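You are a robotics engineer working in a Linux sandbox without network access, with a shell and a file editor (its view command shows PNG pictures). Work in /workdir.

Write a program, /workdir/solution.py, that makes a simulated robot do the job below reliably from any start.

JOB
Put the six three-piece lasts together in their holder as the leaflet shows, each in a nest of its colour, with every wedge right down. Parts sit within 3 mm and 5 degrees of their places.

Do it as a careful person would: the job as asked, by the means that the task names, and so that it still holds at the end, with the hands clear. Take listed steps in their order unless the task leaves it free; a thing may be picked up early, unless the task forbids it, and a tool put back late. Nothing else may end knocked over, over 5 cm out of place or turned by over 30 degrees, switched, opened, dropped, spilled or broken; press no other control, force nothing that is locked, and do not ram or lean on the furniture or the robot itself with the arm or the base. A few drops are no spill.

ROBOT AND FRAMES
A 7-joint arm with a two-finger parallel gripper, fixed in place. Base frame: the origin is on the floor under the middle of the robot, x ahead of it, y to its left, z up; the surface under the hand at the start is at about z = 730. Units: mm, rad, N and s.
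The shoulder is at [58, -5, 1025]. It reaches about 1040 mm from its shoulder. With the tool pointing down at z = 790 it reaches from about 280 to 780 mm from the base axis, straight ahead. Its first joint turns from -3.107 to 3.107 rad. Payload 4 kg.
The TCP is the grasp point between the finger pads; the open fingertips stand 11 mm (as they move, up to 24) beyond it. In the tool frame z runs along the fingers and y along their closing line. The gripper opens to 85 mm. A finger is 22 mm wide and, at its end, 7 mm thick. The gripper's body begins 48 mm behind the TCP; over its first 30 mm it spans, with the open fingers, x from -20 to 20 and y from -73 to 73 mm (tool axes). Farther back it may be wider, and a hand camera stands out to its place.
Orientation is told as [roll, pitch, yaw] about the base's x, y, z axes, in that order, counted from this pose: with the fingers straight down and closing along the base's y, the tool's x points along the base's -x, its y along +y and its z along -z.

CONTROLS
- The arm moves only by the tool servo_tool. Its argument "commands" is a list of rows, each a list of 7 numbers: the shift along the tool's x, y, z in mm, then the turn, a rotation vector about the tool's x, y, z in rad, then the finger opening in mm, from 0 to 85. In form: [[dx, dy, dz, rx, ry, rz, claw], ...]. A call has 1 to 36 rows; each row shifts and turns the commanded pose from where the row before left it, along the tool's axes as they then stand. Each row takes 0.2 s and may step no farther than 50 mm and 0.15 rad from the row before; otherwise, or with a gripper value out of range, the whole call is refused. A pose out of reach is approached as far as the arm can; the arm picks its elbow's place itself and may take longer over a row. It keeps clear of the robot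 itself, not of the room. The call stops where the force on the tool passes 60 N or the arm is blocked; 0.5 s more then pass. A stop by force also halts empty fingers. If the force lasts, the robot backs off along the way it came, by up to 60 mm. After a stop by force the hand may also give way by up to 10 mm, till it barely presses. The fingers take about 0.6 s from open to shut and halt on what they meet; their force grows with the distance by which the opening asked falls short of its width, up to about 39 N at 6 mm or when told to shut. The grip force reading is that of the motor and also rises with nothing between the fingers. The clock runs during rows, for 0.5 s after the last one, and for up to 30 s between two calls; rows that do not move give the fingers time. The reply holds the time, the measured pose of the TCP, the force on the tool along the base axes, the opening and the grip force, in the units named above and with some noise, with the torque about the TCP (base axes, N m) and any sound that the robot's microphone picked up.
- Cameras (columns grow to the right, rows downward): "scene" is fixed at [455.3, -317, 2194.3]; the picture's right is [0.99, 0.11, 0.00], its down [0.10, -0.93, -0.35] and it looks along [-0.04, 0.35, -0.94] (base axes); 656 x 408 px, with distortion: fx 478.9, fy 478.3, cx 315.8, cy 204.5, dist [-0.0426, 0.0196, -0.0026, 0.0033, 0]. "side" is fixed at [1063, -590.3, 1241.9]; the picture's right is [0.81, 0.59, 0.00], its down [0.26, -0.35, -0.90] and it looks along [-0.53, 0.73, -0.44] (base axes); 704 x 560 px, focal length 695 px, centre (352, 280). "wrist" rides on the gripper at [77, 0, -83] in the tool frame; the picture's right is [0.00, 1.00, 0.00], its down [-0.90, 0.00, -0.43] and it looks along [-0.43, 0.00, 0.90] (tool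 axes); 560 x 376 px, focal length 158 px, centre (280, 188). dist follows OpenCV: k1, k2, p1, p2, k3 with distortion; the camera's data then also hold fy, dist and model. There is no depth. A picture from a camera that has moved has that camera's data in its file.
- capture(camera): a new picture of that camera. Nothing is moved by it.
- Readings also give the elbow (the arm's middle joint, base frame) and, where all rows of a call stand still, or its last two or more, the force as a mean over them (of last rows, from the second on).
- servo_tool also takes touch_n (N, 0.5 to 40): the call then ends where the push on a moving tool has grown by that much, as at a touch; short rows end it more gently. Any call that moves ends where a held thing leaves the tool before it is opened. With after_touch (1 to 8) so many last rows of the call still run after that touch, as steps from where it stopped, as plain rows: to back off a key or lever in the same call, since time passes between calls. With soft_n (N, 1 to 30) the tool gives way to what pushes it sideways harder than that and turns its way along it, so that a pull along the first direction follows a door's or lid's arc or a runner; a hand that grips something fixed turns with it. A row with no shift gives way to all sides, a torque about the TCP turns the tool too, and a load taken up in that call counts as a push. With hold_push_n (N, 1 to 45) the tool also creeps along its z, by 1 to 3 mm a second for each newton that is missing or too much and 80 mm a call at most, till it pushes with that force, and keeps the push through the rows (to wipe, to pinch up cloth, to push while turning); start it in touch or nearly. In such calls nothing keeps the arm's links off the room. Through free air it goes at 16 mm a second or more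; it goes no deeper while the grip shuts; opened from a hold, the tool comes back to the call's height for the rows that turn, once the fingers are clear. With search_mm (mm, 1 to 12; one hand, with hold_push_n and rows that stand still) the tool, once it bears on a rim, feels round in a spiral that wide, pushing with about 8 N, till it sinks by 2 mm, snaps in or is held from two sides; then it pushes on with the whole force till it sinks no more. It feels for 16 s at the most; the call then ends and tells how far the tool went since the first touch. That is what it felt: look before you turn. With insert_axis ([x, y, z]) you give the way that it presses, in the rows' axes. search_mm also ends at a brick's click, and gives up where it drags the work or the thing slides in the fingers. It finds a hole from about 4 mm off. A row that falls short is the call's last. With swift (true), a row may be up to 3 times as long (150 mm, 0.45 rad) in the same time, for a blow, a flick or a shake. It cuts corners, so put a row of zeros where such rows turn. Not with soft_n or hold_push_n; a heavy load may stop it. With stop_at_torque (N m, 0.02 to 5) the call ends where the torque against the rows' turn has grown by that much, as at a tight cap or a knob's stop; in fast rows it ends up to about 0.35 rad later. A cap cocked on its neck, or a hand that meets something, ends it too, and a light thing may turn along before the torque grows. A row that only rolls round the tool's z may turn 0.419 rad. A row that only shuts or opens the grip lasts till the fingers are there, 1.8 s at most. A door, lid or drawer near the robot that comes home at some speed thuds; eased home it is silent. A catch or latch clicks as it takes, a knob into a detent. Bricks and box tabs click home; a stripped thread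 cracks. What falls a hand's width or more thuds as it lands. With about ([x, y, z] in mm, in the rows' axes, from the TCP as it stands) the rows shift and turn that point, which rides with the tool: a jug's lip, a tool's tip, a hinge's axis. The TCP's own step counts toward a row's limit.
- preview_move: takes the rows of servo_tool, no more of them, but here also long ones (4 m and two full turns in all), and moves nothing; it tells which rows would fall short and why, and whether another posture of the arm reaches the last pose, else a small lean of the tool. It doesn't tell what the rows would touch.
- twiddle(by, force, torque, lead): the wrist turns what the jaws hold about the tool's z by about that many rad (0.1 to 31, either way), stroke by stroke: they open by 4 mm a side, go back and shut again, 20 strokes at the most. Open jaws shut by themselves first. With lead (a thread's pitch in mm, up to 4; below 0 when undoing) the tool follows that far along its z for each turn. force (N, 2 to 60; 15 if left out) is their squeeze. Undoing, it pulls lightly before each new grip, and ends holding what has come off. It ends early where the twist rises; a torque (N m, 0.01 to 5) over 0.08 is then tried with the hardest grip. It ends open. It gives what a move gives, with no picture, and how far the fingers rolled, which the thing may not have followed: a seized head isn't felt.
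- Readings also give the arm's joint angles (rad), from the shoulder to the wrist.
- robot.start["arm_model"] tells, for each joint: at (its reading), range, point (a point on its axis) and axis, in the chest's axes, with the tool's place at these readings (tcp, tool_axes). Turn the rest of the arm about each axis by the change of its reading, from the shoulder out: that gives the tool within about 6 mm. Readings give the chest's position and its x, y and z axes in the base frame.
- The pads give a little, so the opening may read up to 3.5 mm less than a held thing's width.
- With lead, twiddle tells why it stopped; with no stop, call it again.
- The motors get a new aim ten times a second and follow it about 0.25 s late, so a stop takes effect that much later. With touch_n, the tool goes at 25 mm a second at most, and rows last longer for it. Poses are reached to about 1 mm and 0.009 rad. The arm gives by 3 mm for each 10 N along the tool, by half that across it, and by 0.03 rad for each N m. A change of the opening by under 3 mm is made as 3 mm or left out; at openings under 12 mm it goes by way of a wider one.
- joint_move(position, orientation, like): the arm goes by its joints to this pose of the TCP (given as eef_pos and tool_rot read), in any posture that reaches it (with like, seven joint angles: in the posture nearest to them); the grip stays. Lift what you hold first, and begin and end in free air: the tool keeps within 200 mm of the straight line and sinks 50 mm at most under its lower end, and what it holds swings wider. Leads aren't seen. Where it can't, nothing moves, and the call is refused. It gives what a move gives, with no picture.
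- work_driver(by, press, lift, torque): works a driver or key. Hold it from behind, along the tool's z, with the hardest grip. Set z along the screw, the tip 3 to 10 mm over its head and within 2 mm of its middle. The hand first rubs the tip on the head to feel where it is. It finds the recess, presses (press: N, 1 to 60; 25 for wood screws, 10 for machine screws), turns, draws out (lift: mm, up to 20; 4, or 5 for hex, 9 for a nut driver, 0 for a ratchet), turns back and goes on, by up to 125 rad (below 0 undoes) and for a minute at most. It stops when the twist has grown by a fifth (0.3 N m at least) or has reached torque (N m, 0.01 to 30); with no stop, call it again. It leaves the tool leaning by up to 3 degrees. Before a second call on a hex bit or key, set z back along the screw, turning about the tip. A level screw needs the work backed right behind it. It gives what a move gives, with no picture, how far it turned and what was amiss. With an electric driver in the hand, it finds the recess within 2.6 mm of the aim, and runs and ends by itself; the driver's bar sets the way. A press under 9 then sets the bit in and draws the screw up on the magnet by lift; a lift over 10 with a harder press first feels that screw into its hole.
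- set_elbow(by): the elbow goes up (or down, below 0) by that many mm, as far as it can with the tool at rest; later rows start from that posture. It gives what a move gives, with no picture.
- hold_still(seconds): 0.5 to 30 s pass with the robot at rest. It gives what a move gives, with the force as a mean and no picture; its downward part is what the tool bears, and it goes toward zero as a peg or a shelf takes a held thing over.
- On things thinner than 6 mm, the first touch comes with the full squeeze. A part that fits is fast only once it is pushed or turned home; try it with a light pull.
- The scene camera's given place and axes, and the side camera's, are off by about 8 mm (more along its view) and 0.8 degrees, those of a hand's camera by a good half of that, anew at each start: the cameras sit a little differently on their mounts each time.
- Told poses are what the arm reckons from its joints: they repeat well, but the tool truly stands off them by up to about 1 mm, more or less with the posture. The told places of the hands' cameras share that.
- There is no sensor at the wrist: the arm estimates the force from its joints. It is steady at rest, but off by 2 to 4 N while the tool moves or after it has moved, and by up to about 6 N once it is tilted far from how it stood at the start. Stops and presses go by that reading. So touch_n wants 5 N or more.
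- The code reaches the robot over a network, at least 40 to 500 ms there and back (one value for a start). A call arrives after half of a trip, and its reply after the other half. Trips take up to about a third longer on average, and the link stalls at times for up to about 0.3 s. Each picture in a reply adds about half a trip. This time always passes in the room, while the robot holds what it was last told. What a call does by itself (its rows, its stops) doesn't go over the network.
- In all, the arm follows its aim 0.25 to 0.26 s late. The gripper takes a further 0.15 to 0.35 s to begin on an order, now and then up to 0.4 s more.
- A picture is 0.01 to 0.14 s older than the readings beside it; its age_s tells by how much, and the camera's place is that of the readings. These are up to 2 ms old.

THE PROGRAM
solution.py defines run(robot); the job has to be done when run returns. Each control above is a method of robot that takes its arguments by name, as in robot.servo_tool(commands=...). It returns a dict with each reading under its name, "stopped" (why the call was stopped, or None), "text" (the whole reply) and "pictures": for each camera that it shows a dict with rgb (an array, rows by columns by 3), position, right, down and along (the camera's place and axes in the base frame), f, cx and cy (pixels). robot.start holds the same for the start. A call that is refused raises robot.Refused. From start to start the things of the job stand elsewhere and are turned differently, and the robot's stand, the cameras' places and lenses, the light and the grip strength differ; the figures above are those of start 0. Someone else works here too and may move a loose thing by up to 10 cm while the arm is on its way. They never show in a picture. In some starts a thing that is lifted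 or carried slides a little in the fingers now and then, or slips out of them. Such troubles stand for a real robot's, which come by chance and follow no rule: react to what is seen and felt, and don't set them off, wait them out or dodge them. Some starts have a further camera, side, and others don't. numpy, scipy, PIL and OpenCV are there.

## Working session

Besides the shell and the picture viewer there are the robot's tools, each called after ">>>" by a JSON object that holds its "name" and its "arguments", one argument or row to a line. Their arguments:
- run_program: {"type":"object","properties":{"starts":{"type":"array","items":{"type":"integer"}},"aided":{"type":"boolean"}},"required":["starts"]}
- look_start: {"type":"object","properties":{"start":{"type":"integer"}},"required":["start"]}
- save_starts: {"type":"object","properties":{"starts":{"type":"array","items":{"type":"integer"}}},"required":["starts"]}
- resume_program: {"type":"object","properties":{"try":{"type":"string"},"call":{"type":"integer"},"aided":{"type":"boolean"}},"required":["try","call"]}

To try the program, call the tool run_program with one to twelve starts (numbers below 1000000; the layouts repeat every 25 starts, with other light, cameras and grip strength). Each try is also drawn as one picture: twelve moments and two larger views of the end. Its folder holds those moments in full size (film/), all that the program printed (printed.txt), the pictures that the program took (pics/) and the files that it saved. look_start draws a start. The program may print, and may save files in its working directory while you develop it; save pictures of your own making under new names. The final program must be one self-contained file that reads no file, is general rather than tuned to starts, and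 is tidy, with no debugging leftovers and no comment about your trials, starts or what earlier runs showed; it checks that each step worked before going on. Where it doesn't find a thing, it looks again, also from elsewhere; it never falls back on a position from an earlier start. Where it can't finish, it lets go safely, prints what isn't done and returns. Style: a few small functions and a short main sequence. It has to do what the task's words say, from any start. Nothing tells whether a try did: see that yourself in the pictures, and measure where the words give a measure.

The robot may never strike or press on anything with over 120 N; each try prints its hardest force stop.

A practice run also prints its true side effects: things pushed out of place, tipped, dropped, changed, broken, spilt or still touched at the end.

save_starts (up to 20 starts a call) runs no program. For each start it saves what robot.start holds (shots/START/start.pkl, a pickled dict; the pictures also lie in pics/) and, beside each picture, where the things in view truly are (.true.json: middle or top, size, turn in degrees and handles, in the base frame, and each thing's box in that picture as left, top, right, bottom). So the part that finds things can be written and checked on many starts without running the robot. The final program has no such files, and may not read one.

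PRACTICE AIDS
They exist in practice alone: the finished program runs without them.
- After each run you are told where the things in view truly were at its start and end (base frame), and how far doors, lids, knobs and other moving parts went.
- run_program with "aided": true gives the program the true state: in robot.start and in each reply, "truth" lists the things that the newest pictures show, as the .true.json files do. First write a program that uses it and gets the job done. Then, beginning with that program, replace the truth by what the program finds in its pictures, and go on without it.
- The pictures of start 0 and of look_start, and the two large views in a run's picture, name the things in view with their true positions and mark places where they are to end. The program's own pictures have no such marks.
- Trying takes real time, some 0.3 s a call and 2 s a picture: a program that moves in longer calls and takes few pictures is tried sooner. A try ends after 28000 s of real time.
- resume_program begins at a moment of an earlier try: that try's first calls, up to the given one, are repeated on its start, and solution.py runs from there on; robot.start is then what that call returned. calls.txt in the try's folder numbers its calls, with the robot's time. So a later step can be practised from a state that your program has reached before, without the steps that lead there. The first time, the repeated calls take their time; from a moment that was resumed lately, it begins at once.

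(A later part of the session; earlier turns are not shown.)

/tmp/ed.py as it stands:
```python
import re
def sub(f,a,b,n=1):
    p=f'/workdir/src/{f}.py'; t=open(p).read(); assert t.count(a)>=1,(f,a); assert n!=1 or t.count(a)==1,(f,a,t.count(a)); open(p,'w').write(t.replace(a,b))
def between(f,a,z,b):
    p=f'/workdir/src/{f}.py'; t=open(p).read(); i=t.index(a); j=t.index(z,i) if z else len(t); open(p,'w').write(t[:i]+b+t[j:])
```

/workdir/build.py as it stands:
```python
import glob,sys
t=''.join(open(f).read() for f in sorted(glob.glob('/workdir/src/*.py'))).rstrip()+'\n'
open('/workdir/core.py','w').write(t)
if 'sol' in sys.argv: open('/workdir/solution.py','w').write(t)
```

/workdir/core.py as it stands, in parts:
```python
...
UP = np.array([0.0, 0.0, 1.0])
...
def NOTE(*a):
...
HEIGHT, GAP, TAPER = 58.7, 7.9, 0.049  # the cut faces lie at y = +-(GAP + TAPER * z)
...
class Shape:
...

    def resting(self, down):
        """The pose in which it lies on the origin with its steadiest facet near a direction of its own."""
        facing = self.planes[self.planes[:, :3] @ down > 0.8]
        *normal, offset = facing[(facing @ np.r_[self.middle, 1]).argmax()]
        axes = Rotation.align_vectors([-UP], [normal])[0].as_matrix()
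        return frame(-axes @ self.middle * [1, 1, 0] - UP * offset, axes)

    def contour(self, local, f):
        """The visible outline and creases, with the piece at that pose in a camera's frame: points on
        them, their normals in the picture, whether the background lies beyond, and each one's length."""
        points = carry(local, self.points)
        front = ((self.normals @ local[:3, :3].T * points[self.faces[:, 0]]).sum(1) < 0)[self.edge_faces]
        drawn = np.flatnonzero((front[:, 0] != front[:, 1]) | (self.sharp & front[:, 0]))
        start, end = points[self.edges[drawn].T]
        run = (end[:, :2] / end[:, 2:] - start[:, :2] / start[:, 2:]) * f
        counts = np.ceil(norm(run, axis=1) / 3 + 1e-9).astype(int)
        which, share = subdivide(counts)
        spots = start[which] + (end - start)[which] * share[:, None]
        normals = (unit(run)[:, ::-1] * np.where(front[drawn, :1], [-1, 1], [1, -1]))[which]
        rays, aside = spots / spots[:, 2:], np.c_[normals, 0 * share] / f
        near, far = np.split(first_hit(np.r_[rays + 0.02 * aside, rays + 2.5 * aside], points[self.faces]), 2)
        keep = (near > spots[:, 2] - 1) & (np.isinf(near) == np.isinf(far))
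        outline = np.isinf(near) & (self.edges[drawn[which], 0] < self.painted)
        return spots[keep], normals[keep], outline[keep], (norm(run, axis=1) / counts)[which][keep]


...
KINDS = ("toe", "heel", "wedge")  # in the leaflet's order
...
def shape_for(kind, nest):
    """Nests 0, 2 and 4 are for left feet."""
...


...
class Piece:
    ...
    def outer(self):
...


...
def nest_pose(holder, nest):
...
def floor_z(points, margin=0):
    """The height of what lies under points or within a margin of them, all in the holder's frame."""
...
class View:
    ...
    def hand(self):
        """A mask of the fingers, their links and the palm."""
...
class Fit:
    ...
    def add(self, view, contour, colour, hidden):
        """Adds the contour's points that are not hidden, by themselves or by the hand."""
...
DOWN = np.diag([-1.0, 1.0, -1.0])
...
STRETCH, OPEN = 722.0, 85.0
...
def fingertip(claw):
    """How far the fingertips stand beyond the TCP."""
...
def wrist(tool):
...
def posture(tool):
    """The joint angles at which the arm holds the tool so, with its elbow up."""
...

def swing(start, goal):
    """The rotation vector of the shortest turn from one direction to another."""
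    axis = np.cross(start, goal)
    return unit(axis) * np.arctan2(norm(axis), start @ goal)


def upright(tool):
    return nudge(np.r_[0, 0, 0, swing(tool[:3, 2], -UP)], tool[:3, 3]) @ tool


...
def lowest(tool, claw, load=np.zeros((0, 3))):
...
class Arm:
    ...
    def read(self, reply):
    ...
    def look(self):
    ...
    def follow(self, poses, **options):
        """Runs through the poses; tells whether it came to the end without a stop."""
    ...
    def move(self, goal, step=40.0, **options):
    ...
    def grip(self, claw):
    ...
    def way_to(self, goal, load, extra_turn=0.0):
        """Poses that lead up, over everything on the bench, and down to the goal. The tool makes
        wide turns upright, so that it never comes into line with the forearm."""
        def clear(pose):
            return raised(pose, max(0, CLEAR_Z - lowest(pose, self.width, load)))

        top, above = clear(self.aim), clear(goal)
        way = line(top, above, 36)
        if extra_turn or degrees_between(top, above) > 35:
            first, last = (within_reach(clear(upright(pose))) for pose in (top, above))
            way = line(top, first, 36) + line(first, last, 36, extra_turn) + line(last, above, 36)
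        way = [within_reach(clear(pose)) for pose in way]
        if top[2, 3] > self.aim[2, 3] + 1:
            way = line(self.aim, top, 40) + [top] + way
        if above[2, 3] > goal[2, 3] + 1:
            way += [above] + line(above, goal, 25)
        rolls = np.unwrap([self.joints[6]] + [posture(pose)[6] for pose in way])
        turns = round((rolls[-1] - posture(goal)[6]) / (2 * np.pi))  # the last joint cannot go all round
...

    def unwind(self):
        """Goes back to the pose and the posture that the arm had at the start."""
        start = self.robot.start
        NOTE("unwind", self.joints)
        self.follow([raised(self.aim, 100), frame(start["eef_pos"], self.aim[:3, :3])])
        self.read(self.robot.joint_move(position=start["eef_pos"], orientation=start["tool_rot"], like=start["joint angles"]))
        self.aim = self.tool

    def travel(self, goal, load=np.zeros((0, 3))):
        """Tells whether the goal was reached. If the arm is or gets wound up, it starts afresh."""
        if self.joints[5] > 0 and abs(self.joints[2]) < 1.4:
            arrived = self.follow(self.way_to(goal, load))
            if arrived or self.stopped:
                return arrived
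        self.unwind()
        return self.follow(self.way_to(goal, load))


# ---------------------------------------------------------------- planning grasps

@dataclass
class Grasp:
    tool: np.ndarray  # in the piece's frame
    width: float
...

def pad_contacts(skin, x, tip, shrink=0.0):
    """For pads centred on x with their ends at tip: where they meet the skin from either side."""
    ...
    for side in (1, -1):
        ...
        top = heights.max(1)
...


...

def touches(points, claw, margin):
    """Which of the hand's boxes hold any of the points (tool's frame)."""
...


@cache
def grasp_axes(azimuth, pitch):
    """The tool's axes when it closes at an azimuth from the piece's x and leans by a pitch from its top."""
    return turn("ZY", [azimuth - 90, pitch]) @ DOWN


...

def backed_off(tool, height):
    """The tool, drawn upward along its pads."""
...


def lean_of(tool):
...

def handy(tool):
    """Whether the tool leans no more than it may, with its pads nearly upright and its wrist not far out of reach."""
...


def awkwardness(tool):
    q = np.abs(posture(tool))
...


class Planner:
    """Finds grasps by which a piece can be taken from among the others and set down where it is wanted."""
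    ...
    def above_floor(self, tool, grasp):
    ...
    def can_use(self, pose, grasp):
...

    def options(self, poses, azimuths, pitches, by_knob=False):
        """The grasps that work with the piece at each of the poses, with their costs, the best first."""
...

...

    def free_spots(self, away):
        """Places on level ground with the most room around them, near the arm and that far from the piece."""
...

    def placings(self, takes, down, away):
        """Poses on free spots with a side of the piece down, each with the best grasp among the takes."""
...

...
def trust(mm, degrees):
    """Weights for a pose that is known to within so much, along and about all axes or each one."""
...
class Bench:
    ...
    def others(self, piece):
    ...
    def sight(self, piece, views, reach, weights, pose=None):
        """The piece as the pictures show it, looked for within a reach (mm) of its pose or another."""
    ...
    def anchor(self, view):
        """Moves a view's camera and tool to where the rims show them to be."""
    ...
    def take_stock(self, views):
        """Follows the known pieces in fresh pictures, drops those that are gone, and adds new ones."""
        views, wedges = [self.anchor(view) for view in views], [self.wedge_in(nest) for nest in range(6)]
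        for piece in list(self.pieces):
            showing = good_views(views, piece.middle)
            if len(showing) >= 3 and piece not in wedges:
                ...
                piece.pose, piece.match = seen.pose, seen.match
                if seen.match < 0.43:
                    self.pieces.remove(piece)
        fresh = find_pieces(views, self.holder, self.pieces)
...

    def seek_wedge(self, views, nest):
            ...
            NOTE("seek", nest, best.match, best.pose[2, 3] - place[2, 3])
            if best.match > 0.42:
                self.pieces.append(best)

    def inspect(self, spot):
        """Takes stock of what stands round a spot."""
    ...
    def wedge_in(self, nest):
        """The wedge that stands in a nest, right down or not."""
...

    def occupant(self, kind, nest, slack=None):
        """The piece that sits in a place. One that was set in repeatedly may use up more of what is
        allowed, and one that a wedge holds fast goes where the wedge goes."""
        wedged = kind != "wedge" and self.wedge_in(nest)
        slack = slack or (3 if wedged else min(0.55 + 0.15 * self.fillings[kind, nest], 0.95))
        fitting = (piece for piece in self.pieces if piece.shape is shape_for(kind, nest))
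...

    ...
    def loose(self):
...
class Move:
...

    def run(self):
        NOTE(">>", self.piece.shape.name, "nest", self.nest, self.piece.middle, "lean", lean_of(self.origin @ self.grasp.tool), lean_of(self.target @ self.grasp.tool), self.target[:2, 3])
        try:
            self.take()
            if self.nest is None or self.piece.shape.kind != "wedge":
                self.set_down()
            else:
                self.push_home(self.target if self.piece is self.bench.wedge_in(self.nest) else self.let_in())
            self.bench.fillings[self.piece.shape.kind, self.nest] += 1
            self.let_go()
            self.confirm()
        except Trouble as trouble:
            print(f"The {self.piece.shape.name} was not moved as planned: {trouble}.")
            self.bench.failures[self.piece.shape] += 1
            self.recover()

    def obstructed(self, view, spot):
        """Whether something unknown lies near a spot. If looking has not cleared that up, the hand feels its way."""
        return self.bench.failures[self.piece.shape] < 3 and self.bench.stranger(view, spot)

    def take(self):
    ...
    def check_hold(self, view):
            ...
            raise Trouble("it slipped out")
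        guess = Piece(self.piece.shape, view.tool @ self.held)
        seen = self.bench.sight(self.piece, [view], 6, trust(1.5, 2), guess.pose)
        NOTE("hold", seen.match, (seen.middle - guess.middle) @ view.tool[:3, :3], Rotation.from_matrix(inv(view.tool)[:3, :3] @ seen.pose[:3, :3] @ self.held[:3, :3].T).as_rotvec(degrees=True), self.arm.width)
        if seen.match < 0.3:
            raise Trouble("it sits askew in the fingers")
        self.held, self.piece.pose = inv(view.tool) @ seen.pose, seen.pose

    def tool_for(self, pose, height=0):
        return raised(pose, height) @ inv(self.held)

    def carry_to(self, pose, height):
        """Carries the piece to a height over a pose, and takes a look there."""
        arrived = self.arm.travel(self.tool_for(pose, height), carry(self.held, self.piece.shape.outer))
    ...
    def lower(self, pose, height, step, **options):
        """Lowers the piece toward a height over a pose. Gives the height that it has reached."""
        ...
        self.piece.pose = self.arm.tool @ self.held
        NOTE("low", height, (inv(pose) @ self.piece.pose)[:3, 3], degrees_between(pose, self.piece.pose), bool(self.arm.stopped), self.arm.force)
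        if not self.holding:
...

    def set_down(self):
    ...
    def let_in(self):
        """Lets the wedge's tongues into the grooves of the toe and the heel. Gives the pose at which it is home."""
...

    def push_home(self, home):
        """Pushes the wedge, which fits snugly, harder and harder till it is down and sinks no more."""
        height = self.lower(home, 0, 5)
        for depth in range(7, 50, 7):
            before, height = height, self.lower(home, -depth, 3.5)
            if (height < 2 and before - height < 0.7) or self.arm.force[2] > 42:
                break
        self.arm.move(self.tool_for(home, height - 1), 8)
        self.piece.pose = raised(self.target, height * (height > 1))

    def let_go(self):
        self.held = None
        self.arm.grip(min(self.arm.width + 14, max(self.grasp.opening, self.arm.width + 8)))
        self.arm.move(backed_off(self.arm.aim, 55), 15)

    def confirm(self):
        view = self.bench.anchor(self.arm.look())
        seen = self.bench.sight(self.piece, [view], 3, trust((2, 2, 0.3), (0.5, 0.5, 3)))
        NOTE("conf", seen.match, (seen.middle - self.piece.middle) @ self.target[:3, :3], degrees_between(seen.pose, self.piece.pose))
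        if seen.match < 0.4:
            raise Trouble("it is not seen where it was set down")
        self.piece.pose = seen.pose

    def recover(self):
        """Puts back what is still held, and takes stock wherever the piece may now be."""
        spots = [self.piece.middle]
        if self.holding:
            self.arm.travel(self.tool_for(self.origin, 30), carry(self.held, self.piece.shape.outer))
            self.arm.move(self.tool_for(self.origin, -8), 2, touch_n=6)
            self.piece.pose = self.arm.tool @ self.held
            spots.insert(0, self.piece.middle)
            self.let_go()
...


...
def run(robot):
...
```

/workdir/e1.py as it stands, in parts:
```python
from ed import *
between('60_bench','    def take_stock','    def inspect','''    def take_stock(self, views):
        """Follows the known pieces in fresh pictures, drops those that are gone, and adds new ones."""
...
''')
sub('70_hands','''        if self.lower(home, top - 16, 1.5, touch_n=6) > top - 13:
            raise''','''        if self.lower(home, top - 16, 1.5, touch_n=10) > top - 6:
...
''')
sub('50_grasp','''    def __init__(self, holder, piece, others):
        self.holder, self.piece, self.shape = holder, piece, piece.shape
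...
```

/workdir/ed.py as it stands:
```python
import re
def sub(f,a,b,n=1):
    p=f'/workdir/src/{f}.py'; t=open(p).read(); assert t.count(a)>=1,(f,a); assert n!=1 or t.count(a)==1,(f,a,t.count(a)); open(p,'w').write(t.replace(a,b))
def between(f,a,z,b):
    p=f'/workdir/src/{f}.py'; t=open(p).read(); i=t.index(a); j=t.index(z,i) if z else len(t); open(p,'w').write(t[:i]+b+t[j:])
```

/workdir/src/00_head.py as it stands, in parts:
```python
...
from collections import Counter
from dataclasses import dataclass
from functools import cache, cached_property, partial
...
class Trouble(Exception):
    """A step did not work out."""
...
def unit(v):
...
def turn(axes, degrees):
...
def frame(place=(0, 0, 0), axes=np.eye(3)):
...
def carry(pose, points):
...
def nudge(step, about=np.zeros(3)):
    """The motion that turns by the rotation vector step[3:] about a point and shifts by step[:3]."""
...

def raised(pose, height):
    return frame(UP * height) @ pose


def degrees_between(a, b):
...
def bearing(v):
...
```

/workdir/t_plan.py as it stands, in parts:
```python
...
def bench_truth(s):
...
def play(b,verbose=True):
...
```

```bash
cd /workdir && export OMP_NUM_THREADS=1 OPENBLAS_NUM_THREADS=1 && cp -r src src_016 && cat > e2.py <<'E'
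from ed import *
# ---- shapes
between('10_shapes','    def resting','    def contour','''    def resting(self, down):
        """The pose in which it lies on the origin with a direction of its own pointing down."""
        axes = nudge(np.r_[0, 0, 0, swing(unit(down + 1e-6), -UP)])[:3, :3]
        return frame(-axes @ self.middle * [1, 1, 0] - UP * (self.outer @ axes[2]).min(), axes)

''')
between('40_arm','def swing','def upright','')
sub('00_head','def raised(','''def swing(start, goal):
    """The rotation vector of the shortest turn from one direction to another."""
    axis = np.cross(start, goal)
    return unit(axis) * np.arctan2(norm(axis), start @ goal)


def raised(''')
# ---- grasps
between('50_grasp','def pad_contacts','def touches','''def twistiness(points, between):
    """How steeply the width of the points between two pads falls off if they turn a little, as a tangent."""
    def width(shear):
        across = points @ np.array([shear[0], 1, shear[1]], "f4")
        return np.where(between, across, -99).max(-1) - np.where(between, across, 99).min(-1)

    least = np.min([width(shear) for shear in product((-0.07, 0.07), repeat=2)], 0)
    return 10 * (1 - least / np.maximum(width((0, 0)), 1))


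def pad_contacts(skin, between):
    """For each place of the pads: how far out, and where, they meet the skin from either side."""
    for side in (1, -1):
        heights = np.where(between, side * skin[:, 1], -99)
        top = heights.max(1)
        patch = np.exp((heights - top[:, None]) * 2)
        yield top, patch @ skin[:, ::2] / patch.sum(1, keepdims=True)


def grasps_along(shape, axes, centre, by_knob):
    """The sound grasps near a point of the piece with the tool's axes given, the best first."""
    skin, weight = ((shape.skin - centre) @ axes).astype("f4"), (shape.middle - centre) @ axes
    x, tip = np.array(list(product([0], (5, 6, 7)) if by_knob else product(range(-12, 13, 4), range(2, 22, 2))), "f4").T
    inset = np.minimum(11 - np.abs(skin[:, 0] - x[:, None]), 18 - np.abs(skin[:, 2] - tip[:, None] + 18))
    (right, on_right), (left, on_left) = pad_contacts(skin, inset > 0)
    width, contact, twist = right + left, (on_right + on_left) / 2, twistiness(skin, inset > 0)
    slope = (width - sum(top for top, _ in pad_contacts(skin, inset > 3))) / 6
    cost = 30 * slope + 20 * np.maximum(twist + 0.05, 0) + 0.25 * norm((contact - np.c_[x, tip - 12]) * [1, 0.5], axis=1)
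    cost += 0 if by_knob else 0.15 * norm(contact - weight[::2], axis=1)
    for k in np.argsort(cost):
        middle = (right[k] - left[k]) / 2
        opening = 34.0 if by_knob else min(2 * np.abs(skin[:, 1] - middle).max() + 14, OPEN)
        place = np.array([x[k], middle, tip[k] - fingertip(np.clip(width[k], 0, OPEN))])
        if cost[k] < 16 and twist[k] < 0.16 and 12 < width[k] < (17 if by_knob else opening - 7):
            if not touches(skin - place, width[k] + 1, 0)[2:].any():
                yield Grasp(frame(centre + axes @ place, axes), float(width[k]), float(opening), float(cost[k]))


''')
between('50_grasp','@cache\ndef grasp_axes','def backed_off','''@cache
def grasp_axes(azimuth, slant, pitch):
    """The tool's axes when it closes at an azimuth from the piece's x, at a slant to its sole,
    and leans by a pitch from its top."""
    return turn("ZXY", [azimuth - 90, slant, pitch]) @ DOWN


@cache
def grasps_of(shape, key, by_knob):
    centre = UP * (shape.points[:, 2].max() - 5) if by_knob else shape.middle
    return list(grasps_along(shape, grasp_axes(*key), centre, by_knob))


@cache
def all_round(shape):
    """The azimuths, slants and pitches, from any side, at which the fingers would not twist the piece."""
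    closings = [(azimuth, slant) for slant in range(-90, 91, 10)
                for azimuth in range(0, 360, 10 if abs(slant) < 45 else 30 if abs(slant) < 85 else 360)]
    return [(*closing, pitch) for closing in closings if twistiness(shape.outer @ grasp_axes(*closing, 0), True) < 0.12
            for pitch in range(-180, 180, 10)]


''')
between('50_grasp','    def options','    def free_spots','''    def options(self, poses, keys, by_knob=False):
        """The grasps that work with the piece at each of the poses, with their costs, the best first."""
        ways, used = [], set()
        for key in keys:
            tools = [pose @ frame(self.shape.middle, grasp_axes(*key)) for pose in poses]
            if all(map(handy, tools)):
                cost = abs((key[0] + 45) % 90 - 45) / 15 + sum(map(awkwardness, tools)) + self.whim()
                grasps = (grasp for grasp in grasps_of(self.shape, key, by_knob)
                          if all(self.above_floor(pose @ grasp.tool, grasp) for pose in poses))
                ways += [(cost + grasp.cost, key, grasp) for grasp in islice(grasps, 0, 9, 1 if by_knob else 4)]
        for cost, key, grasp in sorted(ways, key=lambda way: way[0]):
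            if key not in used and all(self.can_use(pose, grasp) for pose in poses):
                used.add(key)
                yield cost, grasp

    def into_nest(self, pose, nest):
        """The cost and the grasp for setting the piece into its nest: across its width, the camera over the toe."""
        wedge = self.shape.kind == "wedge"
        keys = product(range(-30, 31, 15) if wedge else [0], [0], range(-20, 41, 5))
        return next(self.options([pose, nest_pose(self.holder, nest)], keys, wedge), None)

    def takes(self, pose):
        if standing(pose):
            return list(islice(self.options([pose], product(range(0, 360, 10), [0], range(-65, 66, 5)), self.shape.kind == "wedge"), 60))
        return list(self.options([pose], all_round(self.shape)))

''')
between('50_grasp','    def placings',None,'''    def releases(self, takes, rest, loosely):
        """The best poses over the origin in which to let go of the piece so that it comes to rest as wanted.
        Let go loosely, it may be tipped a little, or be a little above the ground, to leave room for the hand."""
        middle, ways = carry(rest, self.shape.middle), []
        for (cost, grasp), tilt in product(takes, np.radians((0, 10, 20, 30, 40) if loosely else (0,))):
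            axis = unit(swing((rest @ grasp.tool)[:3, 2], -UP))
            pose = nudge(np.r_[0, 0, 0, axis * tilt], middle) @ rest
            pose = raised(pose, -carry(pose, self.shape.outer)[:, 2].min())
            tool = pose @ grasp.tool
            gap = loosely * max(0, 5 - min(lowest(tool, grasp.width), lowest(tool, grasp.opening)))
            footing = carry(inv(rest), np.cross(axis, UP) * (1.5 * middle[2] * np.tan(tilt) + gap))
            if level(tool) and gap < 14 and (self.shape.planes @ np.r_[footing, 1]).max() < (1 if tilt or gap else np.inf):
                ways.append((cost + 5 * tilt + gap / 2 + lean_of(tool) / 10, grasp, raised(pose, gap)))
        return sorted(ways, key=lambda way: way[0])[:60]

    def placings(self, takes, down, away, loosely):
        """Ways to leave the piece on a free spot with a side down: grasp, pose of release and pose of rest."""
        ways, used, rest = [], set(), self.shape.resting(np.array(down))
        releases = self.releases(takes, rest, loosely)
        for key in product(map(tuple, self.free_spots(away)), range(-180, 180, 30)):
            spot, yaw = key
            place, extra = frame(spot, turn("z", bearing(spot) - 90 + yaw)), abs(yaw) / 50 * standing(rest) + self.whim()
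            ways += [(cost + extra + awkwardness(tool), key, grasp, place @ pose, place @ rest)
                     for cost, grasp, pose in releases if handy(tool := place @ pose @ grasp.tool)]
        for _, key, grasp, pose, at_rest in sorted(ways, key=lambda way: way[0]):
            if key not in used and self.can_use(pose, grasp):
                used.add(key)
                yield grasp, pose, at_rest

    def onto_feet(self, pose, nest, away):
        ways = self.placings(self.takes(pose), -UP, away, not standing(pose))
        return next((way[:2] for way in ways if nest is None or self.into_nest(way[2], nest)), None)

    def via_free_spot(self, nest):
        """A grasp, and a pose on a free spot from which the piece can go on to a nest; with no nest, one out of the
        way. A piece that cannot be stood up from where it lies is first laid on its cut face, or in a better place."""
        pose, away = self.piece.pose, 120 if nest is None else 0
        way = self.onto_feet(pose, nest, away)
        if way or standing(pose):
            return way
        takes = self.takes(pose)
        sides = {"toe": [(0, -1, TAPER)], "heel": [(0, 1, TAPER)], "wedge": [(0, 1, -TAPER), (0, -1, -TAPER)]}[self.shape.kind]
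        ways = (way for down in sides + [-pose[2, :3]] for way in islice(self.placings(takes, down, away, True), 12))
        return next((way[:2] for way in ways if nest is None or self.onto_feet(way[2], nest, 0)), None)
''')
between('50_grasp','def handy','def awkwardness','''def level(tool):
    """Whether the tool leans no more than it may, with its pads nearly upright."""
    return lean_of(tool) < 67 and abs(tool[2, 1]) < 0.4


def handy(tool):
    return level(tool) and norm(wrist(tool)) < STRETCH + 40


def standing(pose):
    return pose[2, 2] > 0.8


''')
# ---- arm
between('40_arm','    def unwind',None,'''    def unwind(self):
        """Goes back to the pose and the posture that the arm had at the start, if there is a way."""
        start = self.robot.start
        NOTE("unwind", self.joints)
        self.move(raised(self.aim, 100))
        self.move(frame(start["eef_pos"], self.aim[:3, :3]))
        with suppress(self.robot.Refused):
            self.read(self.robot.joint_move(position=start["eef_pos"], orientation=start["tool_rot"], like=start["joint angles"]))
            self.aim = self.tool

    def travel(self, goal, load=np.zeros((0, 3))):
        """Tells whether the goal was reached. If the arm is or gets wound up, it starts afresh."""
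        if abs(self.joints[2]) > 0.9:
            self.read(self.robot.set_elbow(by=150))
            NOTE("elbow", self.joints)
        if self.joints[5] > 0:
            arrived = self.follow(self.way_to(goal, load))
            if arrived or self.stopped:
                return arrived
        self.unwind()
        return self.follow(self.way_to(goal, load))

''')
sub('40_arm','if extra_turn or degrees_between(top, above) > 35:','if extra_turn or degrees_between(top, above) > 35 or (len(way) > 2 and min(posture(pose)[5] for pose in way) < 0.5):')
sub('00_head','from dataclasses','from contextlib import suppress\nfrom dataclasses')
E
python3 e2.py && python3 build.py && cat t_plan.py
```

```text
from sets import *
import sys,json
def bench_of(d):
    b=Bench(None); b.holder=log(d)['holder']; b.pieces=pieces_from(log(d)['known']); b.fillings.update(product(KINDS,range(6))); return b
def bench_truth(s):
    T={}
    for f in glob.glob(f'/workdir/shots/{s}/pics/*.true.json'):
        j=json.load(open(f)); j=j if isinstance(j,list) else j.get('things',j)
        for t in j: T[tuple(np.round(t['centre']))]=t
    b=Bench(None); H=pickle.load(open('/workdir/rough.pkl','rb'))[s,'wrist'][1].copy(); H[2,3]=755; b.holder=H
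    b.pieces=[Piece(sh,P,.8) for sh,P,t in truth_parts([t for t in T.values() if t['tilt']<30])]
    return b
def play(b,verbose=True):
    n=parks=0; leans=[]; t0=time.time()
    for sh,c in (FULL_SET-b.counts()).items():
        for k,nest in [pl for pl in product(KINDS,range(6)) if shape_for(*pl) is sh][:c]: b.pieces.append(Piece(sh,nest_pose(b.holder,nest))) if k!='wedge' else None
    for n in range(60):
        if not b.vacancies(KINDS): break
        t=time.time(); m=next_move(b,KINDS)
        if m is None: break
        a,z=m.piece.pose@m.grasp.tool,m.target@m.grasp.tool; parks+=m.nest is None; leans.append(max(lean_of(a),lean_of(z)))
        if verbose: print(f'{m.piece.shape.name:17s} r{norm(m.piece.middle[:2]):.0f} up{m.piece.pose[2,2]:.2f}>{m.target[2,2]:.2f} nest {m.nest} lean {lean_of(a):.0f}>{lean_of(z):.0f} w{m.grasp.width:.0f} c{m.grasp.cost:.1f} q7 {posture(a)[6]:.1f}>{posture(z)[6]:.1f} {time.time()-t:.1f}s')
        m.piece.pose=m.target
    return n,parks,round(max(leans,default=0)),b.vacancies(KINDS),[p.shape.name for p in b.loose()],round(time.time()-t0)
if __name__=='__main__':
    for d in sys.argv[1:]:
        print(d,play(bench_of(d)) if d[0]=='0' and len(d)>1 else play(bench_truth(int(d)),False),flush=True)
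```

```bash
cd /workdir && export OMP_NUM_THREADS=1 OPENBLAS_NUM_THREADS=1 && cat > t_drop.py <<'E'
from t_plan import *
rng=np.random.default_rng(int(sys.argv[1]))
def settle(sh,d):
    P=sh.outer-sh.middle
    for s in np.geomspace(.03,.002,400):
        p=P[(P@d).argmax()]; d=unit(d-s*unit(p-d*(p@d)))
    return d
def settled(sh,pose):
    d=settle(sh,-pose[2,:3]); m=carry(pose,sh.middle); fl=carry(pose,sh.outer)[:,2].min()
    P=nudge(np.r_[0,0,0,swing(pose[:3,:3]@d,-UP)],m)@pose
    return P
for it in range(int(sys.argv[2])):
    s=rng.integers(25); b=bench_truth(s); kind=KINDS[it%3] if len(sys.argv)<4 else sys.argv[3]
    for k in KINDS[:KINDS.index(kind)]:
        for n in range(6):
            p=next((p for p in b.loose() if p.shape is shape_for(k,n)),None)
            if p: p.pose=nest_pose(b.holder,n)
            else: b.pieces.append(Piece(shape_for(k,n),nest_pose(b.holder,n)))
    p=rng.choice([p for p in b.loose() if p.shape.kind==kind]); nest=[n for n in range(6) if shape_for(kind,n) is p.shape][0]
    down=-UP
    while down[2]<-.9: down=settle(p.shape,unit(rng.normal(size=3)))
    for _ in range(200):
        l=np.array([rng.uniform(-420,420),rng.uniform(-240,-100) if kind=='wedge' else rng.uniform(-240,70),0]); l[2]=floor_z(l)
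        P=frame(carry(b.holder,l),turn('z',rng.uniform(0,360)))@p.shape.resting(down); p.pose=P
        if floor_z(l,40)==floor_z(l,-40) and l[2]<0 and norm(P[:2,3])<850 and Planner(b.holder,p,b.others(p)).others.query(p.outer)[0].min()>3: break
    out=f'{s} {p.shape.name} {down} r{norm(p.middle[:2]):.0f}:'; t=time.time(); ok=False
    for step in range(4):
        pl=Planner(b.holder,p,[q for q in b.others(p)])
        if pl.into_nest(p.pose,nest): ok=True; break
        w=pl.via_free_spot(nest)
        if not w:
            near=[q for q in b.loose() if q is not p and norm(q.middle-p.middle)<140]
            if not near: break
            out+=f' clear{len(near)}'; b.pieces=[q for q in b.pieces if q not in near]; continue
        fl=755+floor_z(carry(inv(b.holder),carry(w[1],p.shape.middle))); gap=carry(w[1],p.shape.outer)[:,2].min()-fl
        out+=f' {lean_of(p.pose@w[0].tool):.0f}>{lean_of(w[1]@w[0].tool):.0f} w{w[0].width:.0f} c{w[0].cost:.0f} up{w[1][2,2]:.1f} g{gap:.0f};'
        p.pose=settled(p.shape,w[1]); p.pose=raised(p.pose,fl-p.outer[:,2].min())
    print('ok  ' if ok else 'FAIL',out,f'{time.time()-t:.0f}s',flush=True)
E
(timeout 560 python3 t_drop.py 1 24 toe > v/d1.txt 2>&1 &) ; timeout 560 python3 t_drop.py 2 27 > v/d2.txt 2>&1; sleep 5; cat v/d1.txt v/d2.txt
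```

```text
ok   11 yellow right toe [0.57 0.53 0.63] r628: 31>60 w77 c4 up0.8 g0; 5s
ok   24 green left toe [ 0.   -1.    0.05] r627: 3>50 w51 c6 up0.8 g2; 7s
ok   2 blue right toe [-0.94 -0.01  0.33] r434: 52>20 w59 c3 up-0.0 g0; 43>13 w56 c4 up0.8 g0; 21s
ok   11 blue left toe [0.91 0.09 0.42] r692: 55>20 w76 c2 up0.8 g0; 7s
ok   21 blue right toe [-0.94 -0.01  0.33] r650: 29>40 w75 c2 up0.8 g1; 1s
ok   18 green right toe [0.49 0.57 0.66] r853: 38>47 w49 c2 up-0.6 g0; 33>21 w51 c6 up0.8 g0; 14s
ok   6 yellow left toe [ 0.94 -0.01  0.33] r592: 49>21 w69 c4 up0.8 g0; 11s
ok   11 yellow right toe [-0.78  0.27  0.56] r432: 6>6 w70 c4 up-0.6 g0; 20>60 w70 c4 up0.8 g0; 10s
ok   10 green right toe [-0.94 -0.01  0.33] r838: 61>11 w66 c6 up0.8 g0; 4s
ok   17 blue left toe [ 0.94 -0.01  0.33] r653: 59>10 w76 c2 up0.8 g0; 4s
ok   19 yellow right toe [ 0.   -1.    0.05] r663: 33>21 w53 c5 up0.8 g0; 7s
ok   23 green right toe [0.52 0.55 0.65] r795: 23>13 w76 c3 up-0.7 g0; 60>41 w48 c1 up0.8 g0; 6s
ok   6 green right toe [0.68 0.43 0.6 ] r494: 37>60 w70 c6 up0.9 g11; 2s
ok   11 green right toe [-0.85  0.19  0.49] r721: 2>2 w67 c5 up-0.5 g0; 60>20 w65 c2 up0.8 g0; 7s
ok   18 yellow left toe [-0.16  0.65  0.75] r656: 18>18 w77 c10 up-0.7 g0; 55>40 w69 c7 up0.8 g0; 11s
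ok   22 green right toe [-0.38  0.55  0.74] r686: 62>40 w48 c3 up0.8 g0; 4s
ok   9 green left toe [-0.7   0.41  0.59] r705: 4>4 w71 c4 up-0.6 g0; 41>50 w70 c5 up0.8 g0; 12s
ok   9 green left toe [ 0.94 -0.01  0.33] r610: 39>30 w66 c4 up0.8 g1; 11s
ok   10 yellow right toe [-0.94 -0.02  0.33] r721: 7>61 w61 c9 up-0.2 g4; 43>13 w52 c2 up0.8 g0; 8s
ok   17 blue right toe [0.39 0.61 0.69] r661: 48>50 w55 c2 up0.8 g0; 4s
ok   8 blue left toe [-0.48  0.57  0.66] r716: 0>0 w55 c3 up-0.7 g0; 33>60 w77 c9 up0.8 g0; 7s
ok   9 yellow left toe [-0.57  0.53  0.64] r866: 49>40 w69 c7 up0.8 g0; 1s
ok   19 green left toe [-0.49  0.57  0.66] r674: 30>63 w48 c2 up-0.5 g0; 53>4 w49 c2 up0.8 g0; 4s
ok   6 green right toe [0.49 0.57 0.66] r514: 5>5 w67 c14 up-0.7 g0; 46>60 w48 c10 up0.8 g12; 6s
ok   20 green right toe [0.55 0.53 0.64] r457: 29>63 w48 c2 up-0.5 g0; 53>4 w49 c2 up0.8 g0; 15s
ok   7 yellow heel [ 0.93 -0.18  0.33] r588: 41>50 w41 c2 up0.9 g0; 11s
ok   13 yellow wedge [0.95 0.   0.31] r663: 58>30 w28 c2 up0.9 g0; 9s
ok   15 yellow left toe [-0.18  0.64  0.74] r484: 17>17 w77 c10 up-0.7 g1; 44>50 w74 c5 up0.8 g2; 13s
ok   12 green heel [-0.93 -0.18  0.33] r546: 41>50 w38 c3 up0.9 g0; 10s
ok   15 yellow wedge [ 0.    1.   -0.05] r763: 3>3 w41 c1 up0.0 g2; 17>60 w41 c1 up1.0 g0; 17s
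ok   24 yellow right toe [ 0.   -1.    0.05] r547: 33>22 w52 c2 up0.8 g0; 8s
ok   19 yellow heel [-0. -0.  1.] r459: 10>37 w40 c1 up-0.7 g0; 13>60 w40 c2 up0.9 g0; 20s
ok   24 yellow wedge [ 0.25 -0.97 -0.05] r628: 58>20 w40 c2 up1.0 g0; 12s
ok   9 yellow right toe [0.67 0.43 0.6 ] r701: 27>60 w75 c4 up0.8 g0; 7s
ok   15 green heel [-0.98 -0.2   0.04] r739: 63>10 w38 c4 up0.9 g0; 4s
ok   23 green wedge [-0.19 -0.98 -0.05] r456: 29>50 w38 c3 up1.0 g0; 14s
ok   21 yellow right toe [-0.91  0.09  0.41] r481: 45>30 w71 c2 up0.8 g0; 9s
ok   10 blue heel [0. 0. 1.] r688: 10>37 w43 c2 up-0.7 g0; 53>20 w43 c2 up0.9 g0; 15s
ok   5 green wedge [-0.    1.   -0.05] r605: 57>20 w38 c1 up1.0 g0; 12s
ok   4 blue right toe [0.64 0.46 0.61] r673: 46>43 w55 c3 up-0.5 g0; 53>4 w56 c2 up0.8 g0; 13s
ok   22 yellow heel [ 0.93 -0.18  0.33] r549: 31>60 w41 c2 up0.9 g0; 3s
ok   18 green wedge [-0.32 -0.95 -0.05] r599: 3>0 w65 c1 up0.0 g0; 58>20 w38 c2 up1.0 g0; 12s
ok   5 yellow left toe [-0.56  0.53  0.63] r453: 38>47 w51 c2 up-0.6 g0; 16>40 w52 c5 up0.8 g0; 12s
ok   17 blue heel [-0.93 -0.18  0.33] r600: 28>50 w59 c2 up-0.0 g0; 43>30 w43 c2 up0.9 g0; 16s
ok   8 green wedge [ 0.   -1.   -0.05] r752: 57>20 w38 c1 up1.0 g0; 2s
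ok   19 green left toe [ 0.   -1.    0.05] r531: 43>11 w50 c5 up0.8 g0; 9s
ok   3 green heel [0.   1.   0.05] r469: 33>40 w38 c2 up0.9 g0; 7s
ok   3 yellow wedge [-0.95 -0.    0.31] r686: 58>30 w28 c2 up0.9 g0; 2s
ok   13 blue left toe [-0.56  0.53  0.64] r729: 62>41 w56 c2 up0.8 g1; 4s
ok   3 green heel [-0.    1.    0.05] r519: 3>3 w38 c2 up-0.0 g0; 23>50 w38 c2 up0.9 g0; 12s
ok   11 green wedge [ 0.95 -0.    0.3 ] r629: 29>60 w27 c1 up0.9 g0; 6s
```

```bash
cd /workdir && export OMP_NUM_THREADS=1 OPENBLAS_NUM_THREADS=1 && cat > e3.py <<'E'
from ed import *
sub('50_grasp','cost + 5 * tilt + gap / 2','cost + 13 * tilt + gap / 2')
sub('60_bench','''        views, wedges = [self.anchor(view) for view in views], [self.wedge_in(nest) for nest in range(6)]
''','''        views, wedges = [self.anchor(view) for view in views], [self.wedge_in(nest) for nest in range(6)]
        fast = [self.occupant(kind, nest) for kind in KINDS[:2] for nest in range(6) if self.wedged(nest)]
''')
sub('60_bench','''                if seen.match < 0.43:
''','''                if seen.match < (0.3 if piece in fast else 0.43):
''')
sub('60_bench','if best.match > 0.42:','if best.match > (0.3 if self.fillings["wedge", nest] else 0.42):')
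sub('60_bench','''        wedged = kind != "wedge" and self.wedge_in(nest)
        slack = slack or (3 if wedged else''','''        slack = slack or (3 if kind != "wedge" and self.wedged(nest) else''')
sub('60_bench','''    def occupant(''','''    def wedged(self, nest):
        return self.wedge_in(nest) is not None or self.fillings["wedge", nest] > 0

    def occupant(''')
between('70_hands','    def run(self)','    def obstructed','''    def run(self):
        NOTE(">>", self.piece.shape.name, "nest", self.nest, self.piece.middle, "lean", lean_of(self.origin @ self.grasp.tool), lean_of(self.target @ self.grasp.tool), self.target[:2, 3], "up", self.origin[2, 2], self.target[2, 2], "c", self.grasp.cost)
        try:
            self.take()
            if self.nest is None or self.piece.shape.kind != "wedge":
                self.set_down()
                self.let_go()
                self.confirm()
            else:
                self.push_home(self.target if self.piece is self.bench.wedge_in(self.nest) else self.let_in())
                self.let_go()
            self.bench.fillings[self.piece.shape.kind, self.nest] += 1
        except Trouble as trouble:
            print(f"The {self.piece.shape.name} was not moved as planned: {trouble}.")
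            NOTE("!!", str(trouble))
            self.bench.failures[self.piece.shape] += 1
            self.recover()

''')
between('70_hands','        guess = Piece(self.piece.shape, view.tool @ self.held)','        self.held, self.piece.pose = inv(view','''        guess = Piece(self.piece.shape, view.tool @ self.held)
        seen = self.bench.sight(self.piece, [view], 6, trust(1.5, 2), guess.pose)
        NOTE("hold", seen.match, (seen.middle - guess.middle) @ view.tool[:3, :3], Rotation.from_matrix(inv(view.tool)[:3, :3] @ seen.pose[:3, :3] @ self.held[:3, :3].T).as_rotvec(degrees=True), self.arm.width)
        if seen.match < 0.6:
            slides = (frame((x, 0, z), turn("y", angle)) for x, z, angle in product((-7, 0, 7), (0, 7, 14), (-24, -12, 0, 12, 24)))
            slid = max((self.bench.sight(self.piece, [view], 6, trust(3, 4), view.tool @ slide @ self.held) for slide in slides),
                       key=lambda piece: piece.match)
            NOTE("slid", slid.match, (slid.middle - guess.middle) @ view.tool[:3, :3], degrees_between(slid.pose, guess.pose))
            seen = slid if slid.match > seen.match + 0.05 else seen
        if seen.match < 0.45:
            raise Trouble("it sits askew in the fingers")
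''')
between('70_hands','    def push_home','    def recover','''    def push_home(self, home):
        """Pushes the wedge, which fits snugly, harder and harder till it is down and sinks no more.
        What the arm gives way sideways is made up for."""
        aim, height = home, (self.arm.tool @ self.held - home)[2, 3]
        for goal in np.r_[np.arange(height - 10, -3, -10), np.arange(-7, -50, -7)]:
            before, height = height, self.lower(aim, goal, 4)
            aim = frame((self.tool_for(home) - self.arm.tool)[:3, 3] * [0.7, 0.7, 0]) @ aim
            if (goal < -10 and height < 2 and before - height < 0.7) or self.arm.force[2] > 42:
                break
        self.arm.move(self.tool_for(home, height - 1), 8)
        self.piece.pose = raised(self.target, height * (height > 1))

    def let_go(self):
        self.held, opening = None, max(self.grasp.opening, self.arm.width + 8)
        self.arm.grip(min(self.arm.width + 14, opening) if standing(self.origin) else opening)
        self.arm.move(backed_off(self.arm.aim, 55), 15)

    def confirm(self):
        """Checks that the piece stands where it was set down. One that was turned over is looked for afresh."""
        if not standing(self.origin):
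            self.bench.pieces.remove(self.piece)
            self.bench.inspect(self.piece.middle)
            return
        view = self.bench.anchor(self.arm.look())
        seen = self.bench.sight(self.piece, [view], 3, trust((2, 2, 0.3), (0.5, 0.5, 3)))
        NOTE("conf", seen.match, (seen.middle - self.piece.middle) @ self.target[:3, :3], degrees_between(seen.pose, self.piece.pose))
        if seen.match < 0.4:
            raise Trouble("it is not seen where it was set down")
        self.piece.pose = seen.pose

''')
sub('70_hands','''        NOTE("low", height, (inv(pose) @ self.piece.pose)[:3, 3],''','''        NOTE("low", height, (inv(pose) @ self.piece.pose)[:3, 3], (inv(self.target) @ self.piece.pose)[:2, 3],''')
E
python3 e3.py && python3 build.py && (timeout 570 python3 t_plan.py 0 1 2 3 4 5 6 7 8 9 10 11 12 > v/p1.txt 2>&1 &) ; timeout 570 python3 t_plan.py 13 14 15 16 17 18 19 20 21 22 23 24 > v/p2.txt 2>&1; sleep 8; cat v/p1.txt v/p2.txt | cut -c1-200
```

```text
0 (19, 3, 25, [('wedge', 5)], [], 29)
1 (19, 3, 20, [('wedge', 5)], [], 26)
2 (17, 1, 30, [('wedge', 5)], [], 6)
3 (20, 4, 40, [('wedge', 5)], [], 29)
4 (21, 5, 40, [('wedge', 5)], [], 25)
5 (17, 3, 35, [('wedge', 5)], [], 4)
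6 (18, 2, 45, [('wedge', 5)], [], 12)
7 (16, 0, 15, [('wedge', 5)], [], 2)
8 (20, 4, 65, [('wedge', 5)], [], 13)
9 (17, 1, 40, [('wedge', 4)], [], 4)
10 (16, 1, 30, [('wedge', 5)], [], 3)
11 (18, 2, 25, [('wedge', 5)], [], 4)
12 (18, 2, 35, [('wedge', 5)], [], 4)
13 (20, 4, 25, [('wedge', 5)], [], 43)
14 (19, 3, 30, [('wedge', 5)], [], 27)
15 (19, 3, 40, [('wedge', 5)], [], 9)
16 (19, 3, 40, [('wedge', 5)], [], 10)
17 (18, 2, 30, [('wedge', 5)], [], 4)
18 (21, 5, 40, [('wedge', 5)], [], 40)
19 (20, 4, 35, [('wedge', 5)], [], 10)
20 (18, 2, 30, [('wedge', 4)], [], 4)
21 (20, 4, 35, [('wedge', 5)], [], 11)
22 (18, 2, 20, [('wedge', 5)], [], 5)
23 (18, 3, 45, [('wedge', 5)], [], 4)
24 (18, 2, 45, [('wedge', 5)], [], 3)
```

```bash
cd /workdir && export OMP_NUM_THREADS=1 OPENBLAS_NUM_THREADS=1 && python3 -c "
from t_plan import *
play(bench_truth(8))" | head -12; cp exp.py solution.py
```

```text
yellow right toe  r596 up1.00>1.00 nest 3 lean 0>0 w49 c6.0 q7 0.6>0.3 1.0s
green left toe    r731 up1.00>1.00 nest 0 lean 5>5 w47 c7.5 q7 -2.4>-0.0 0.1s
green right toe   r847 up1.00>1.00 nest None lean 20>20 w65 c3.4 q7 0.7>1.9 6.5s
green right toe   r604 up1.00>1.00 nest 1 lean 0>0 w49 c4.1 q7 -0.1>0.1 0.1s
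yellow left toe   r1031 up1.00>1.00 nest None lean 65>65 w64 c14.1 q7 -1.7>-2.6 1.0s
yellow left toe   r548 up1.00>1.00 nest 2 lean 5>5 w52 c6.8 q7 -0.7>0.3 0.1s
blue left toe     r920 up1.00>1.00 nest None lean 30>30 w76 c3.6 q7 -0.5>2.1 3.8s
blue left toe     r604 up1.00>1.00 nest 4 lean 10>10 w52 c5.8 q7 -0.1>0.5 0.1s
blue right toe    r699 up1.00>1.00 nest None lean 0>0 w75 c3.0 q7 1.3>1.5 11.2s
blue right toe    r701 up1.00>1.00 nest 5 lean 20>20 w53 c10.6 q7 -0.1>0.8 0.0s
yellow heel       r428 up1.00>1.00 nest 2 lean 0>0 w40 c1.3 q7 0.1>0.3 1.1s
yellow heel       r619 up1.00>1.00 nest 3 lean 0>0 w40 c1.3 q7 1.9>0.4 0.2s
```

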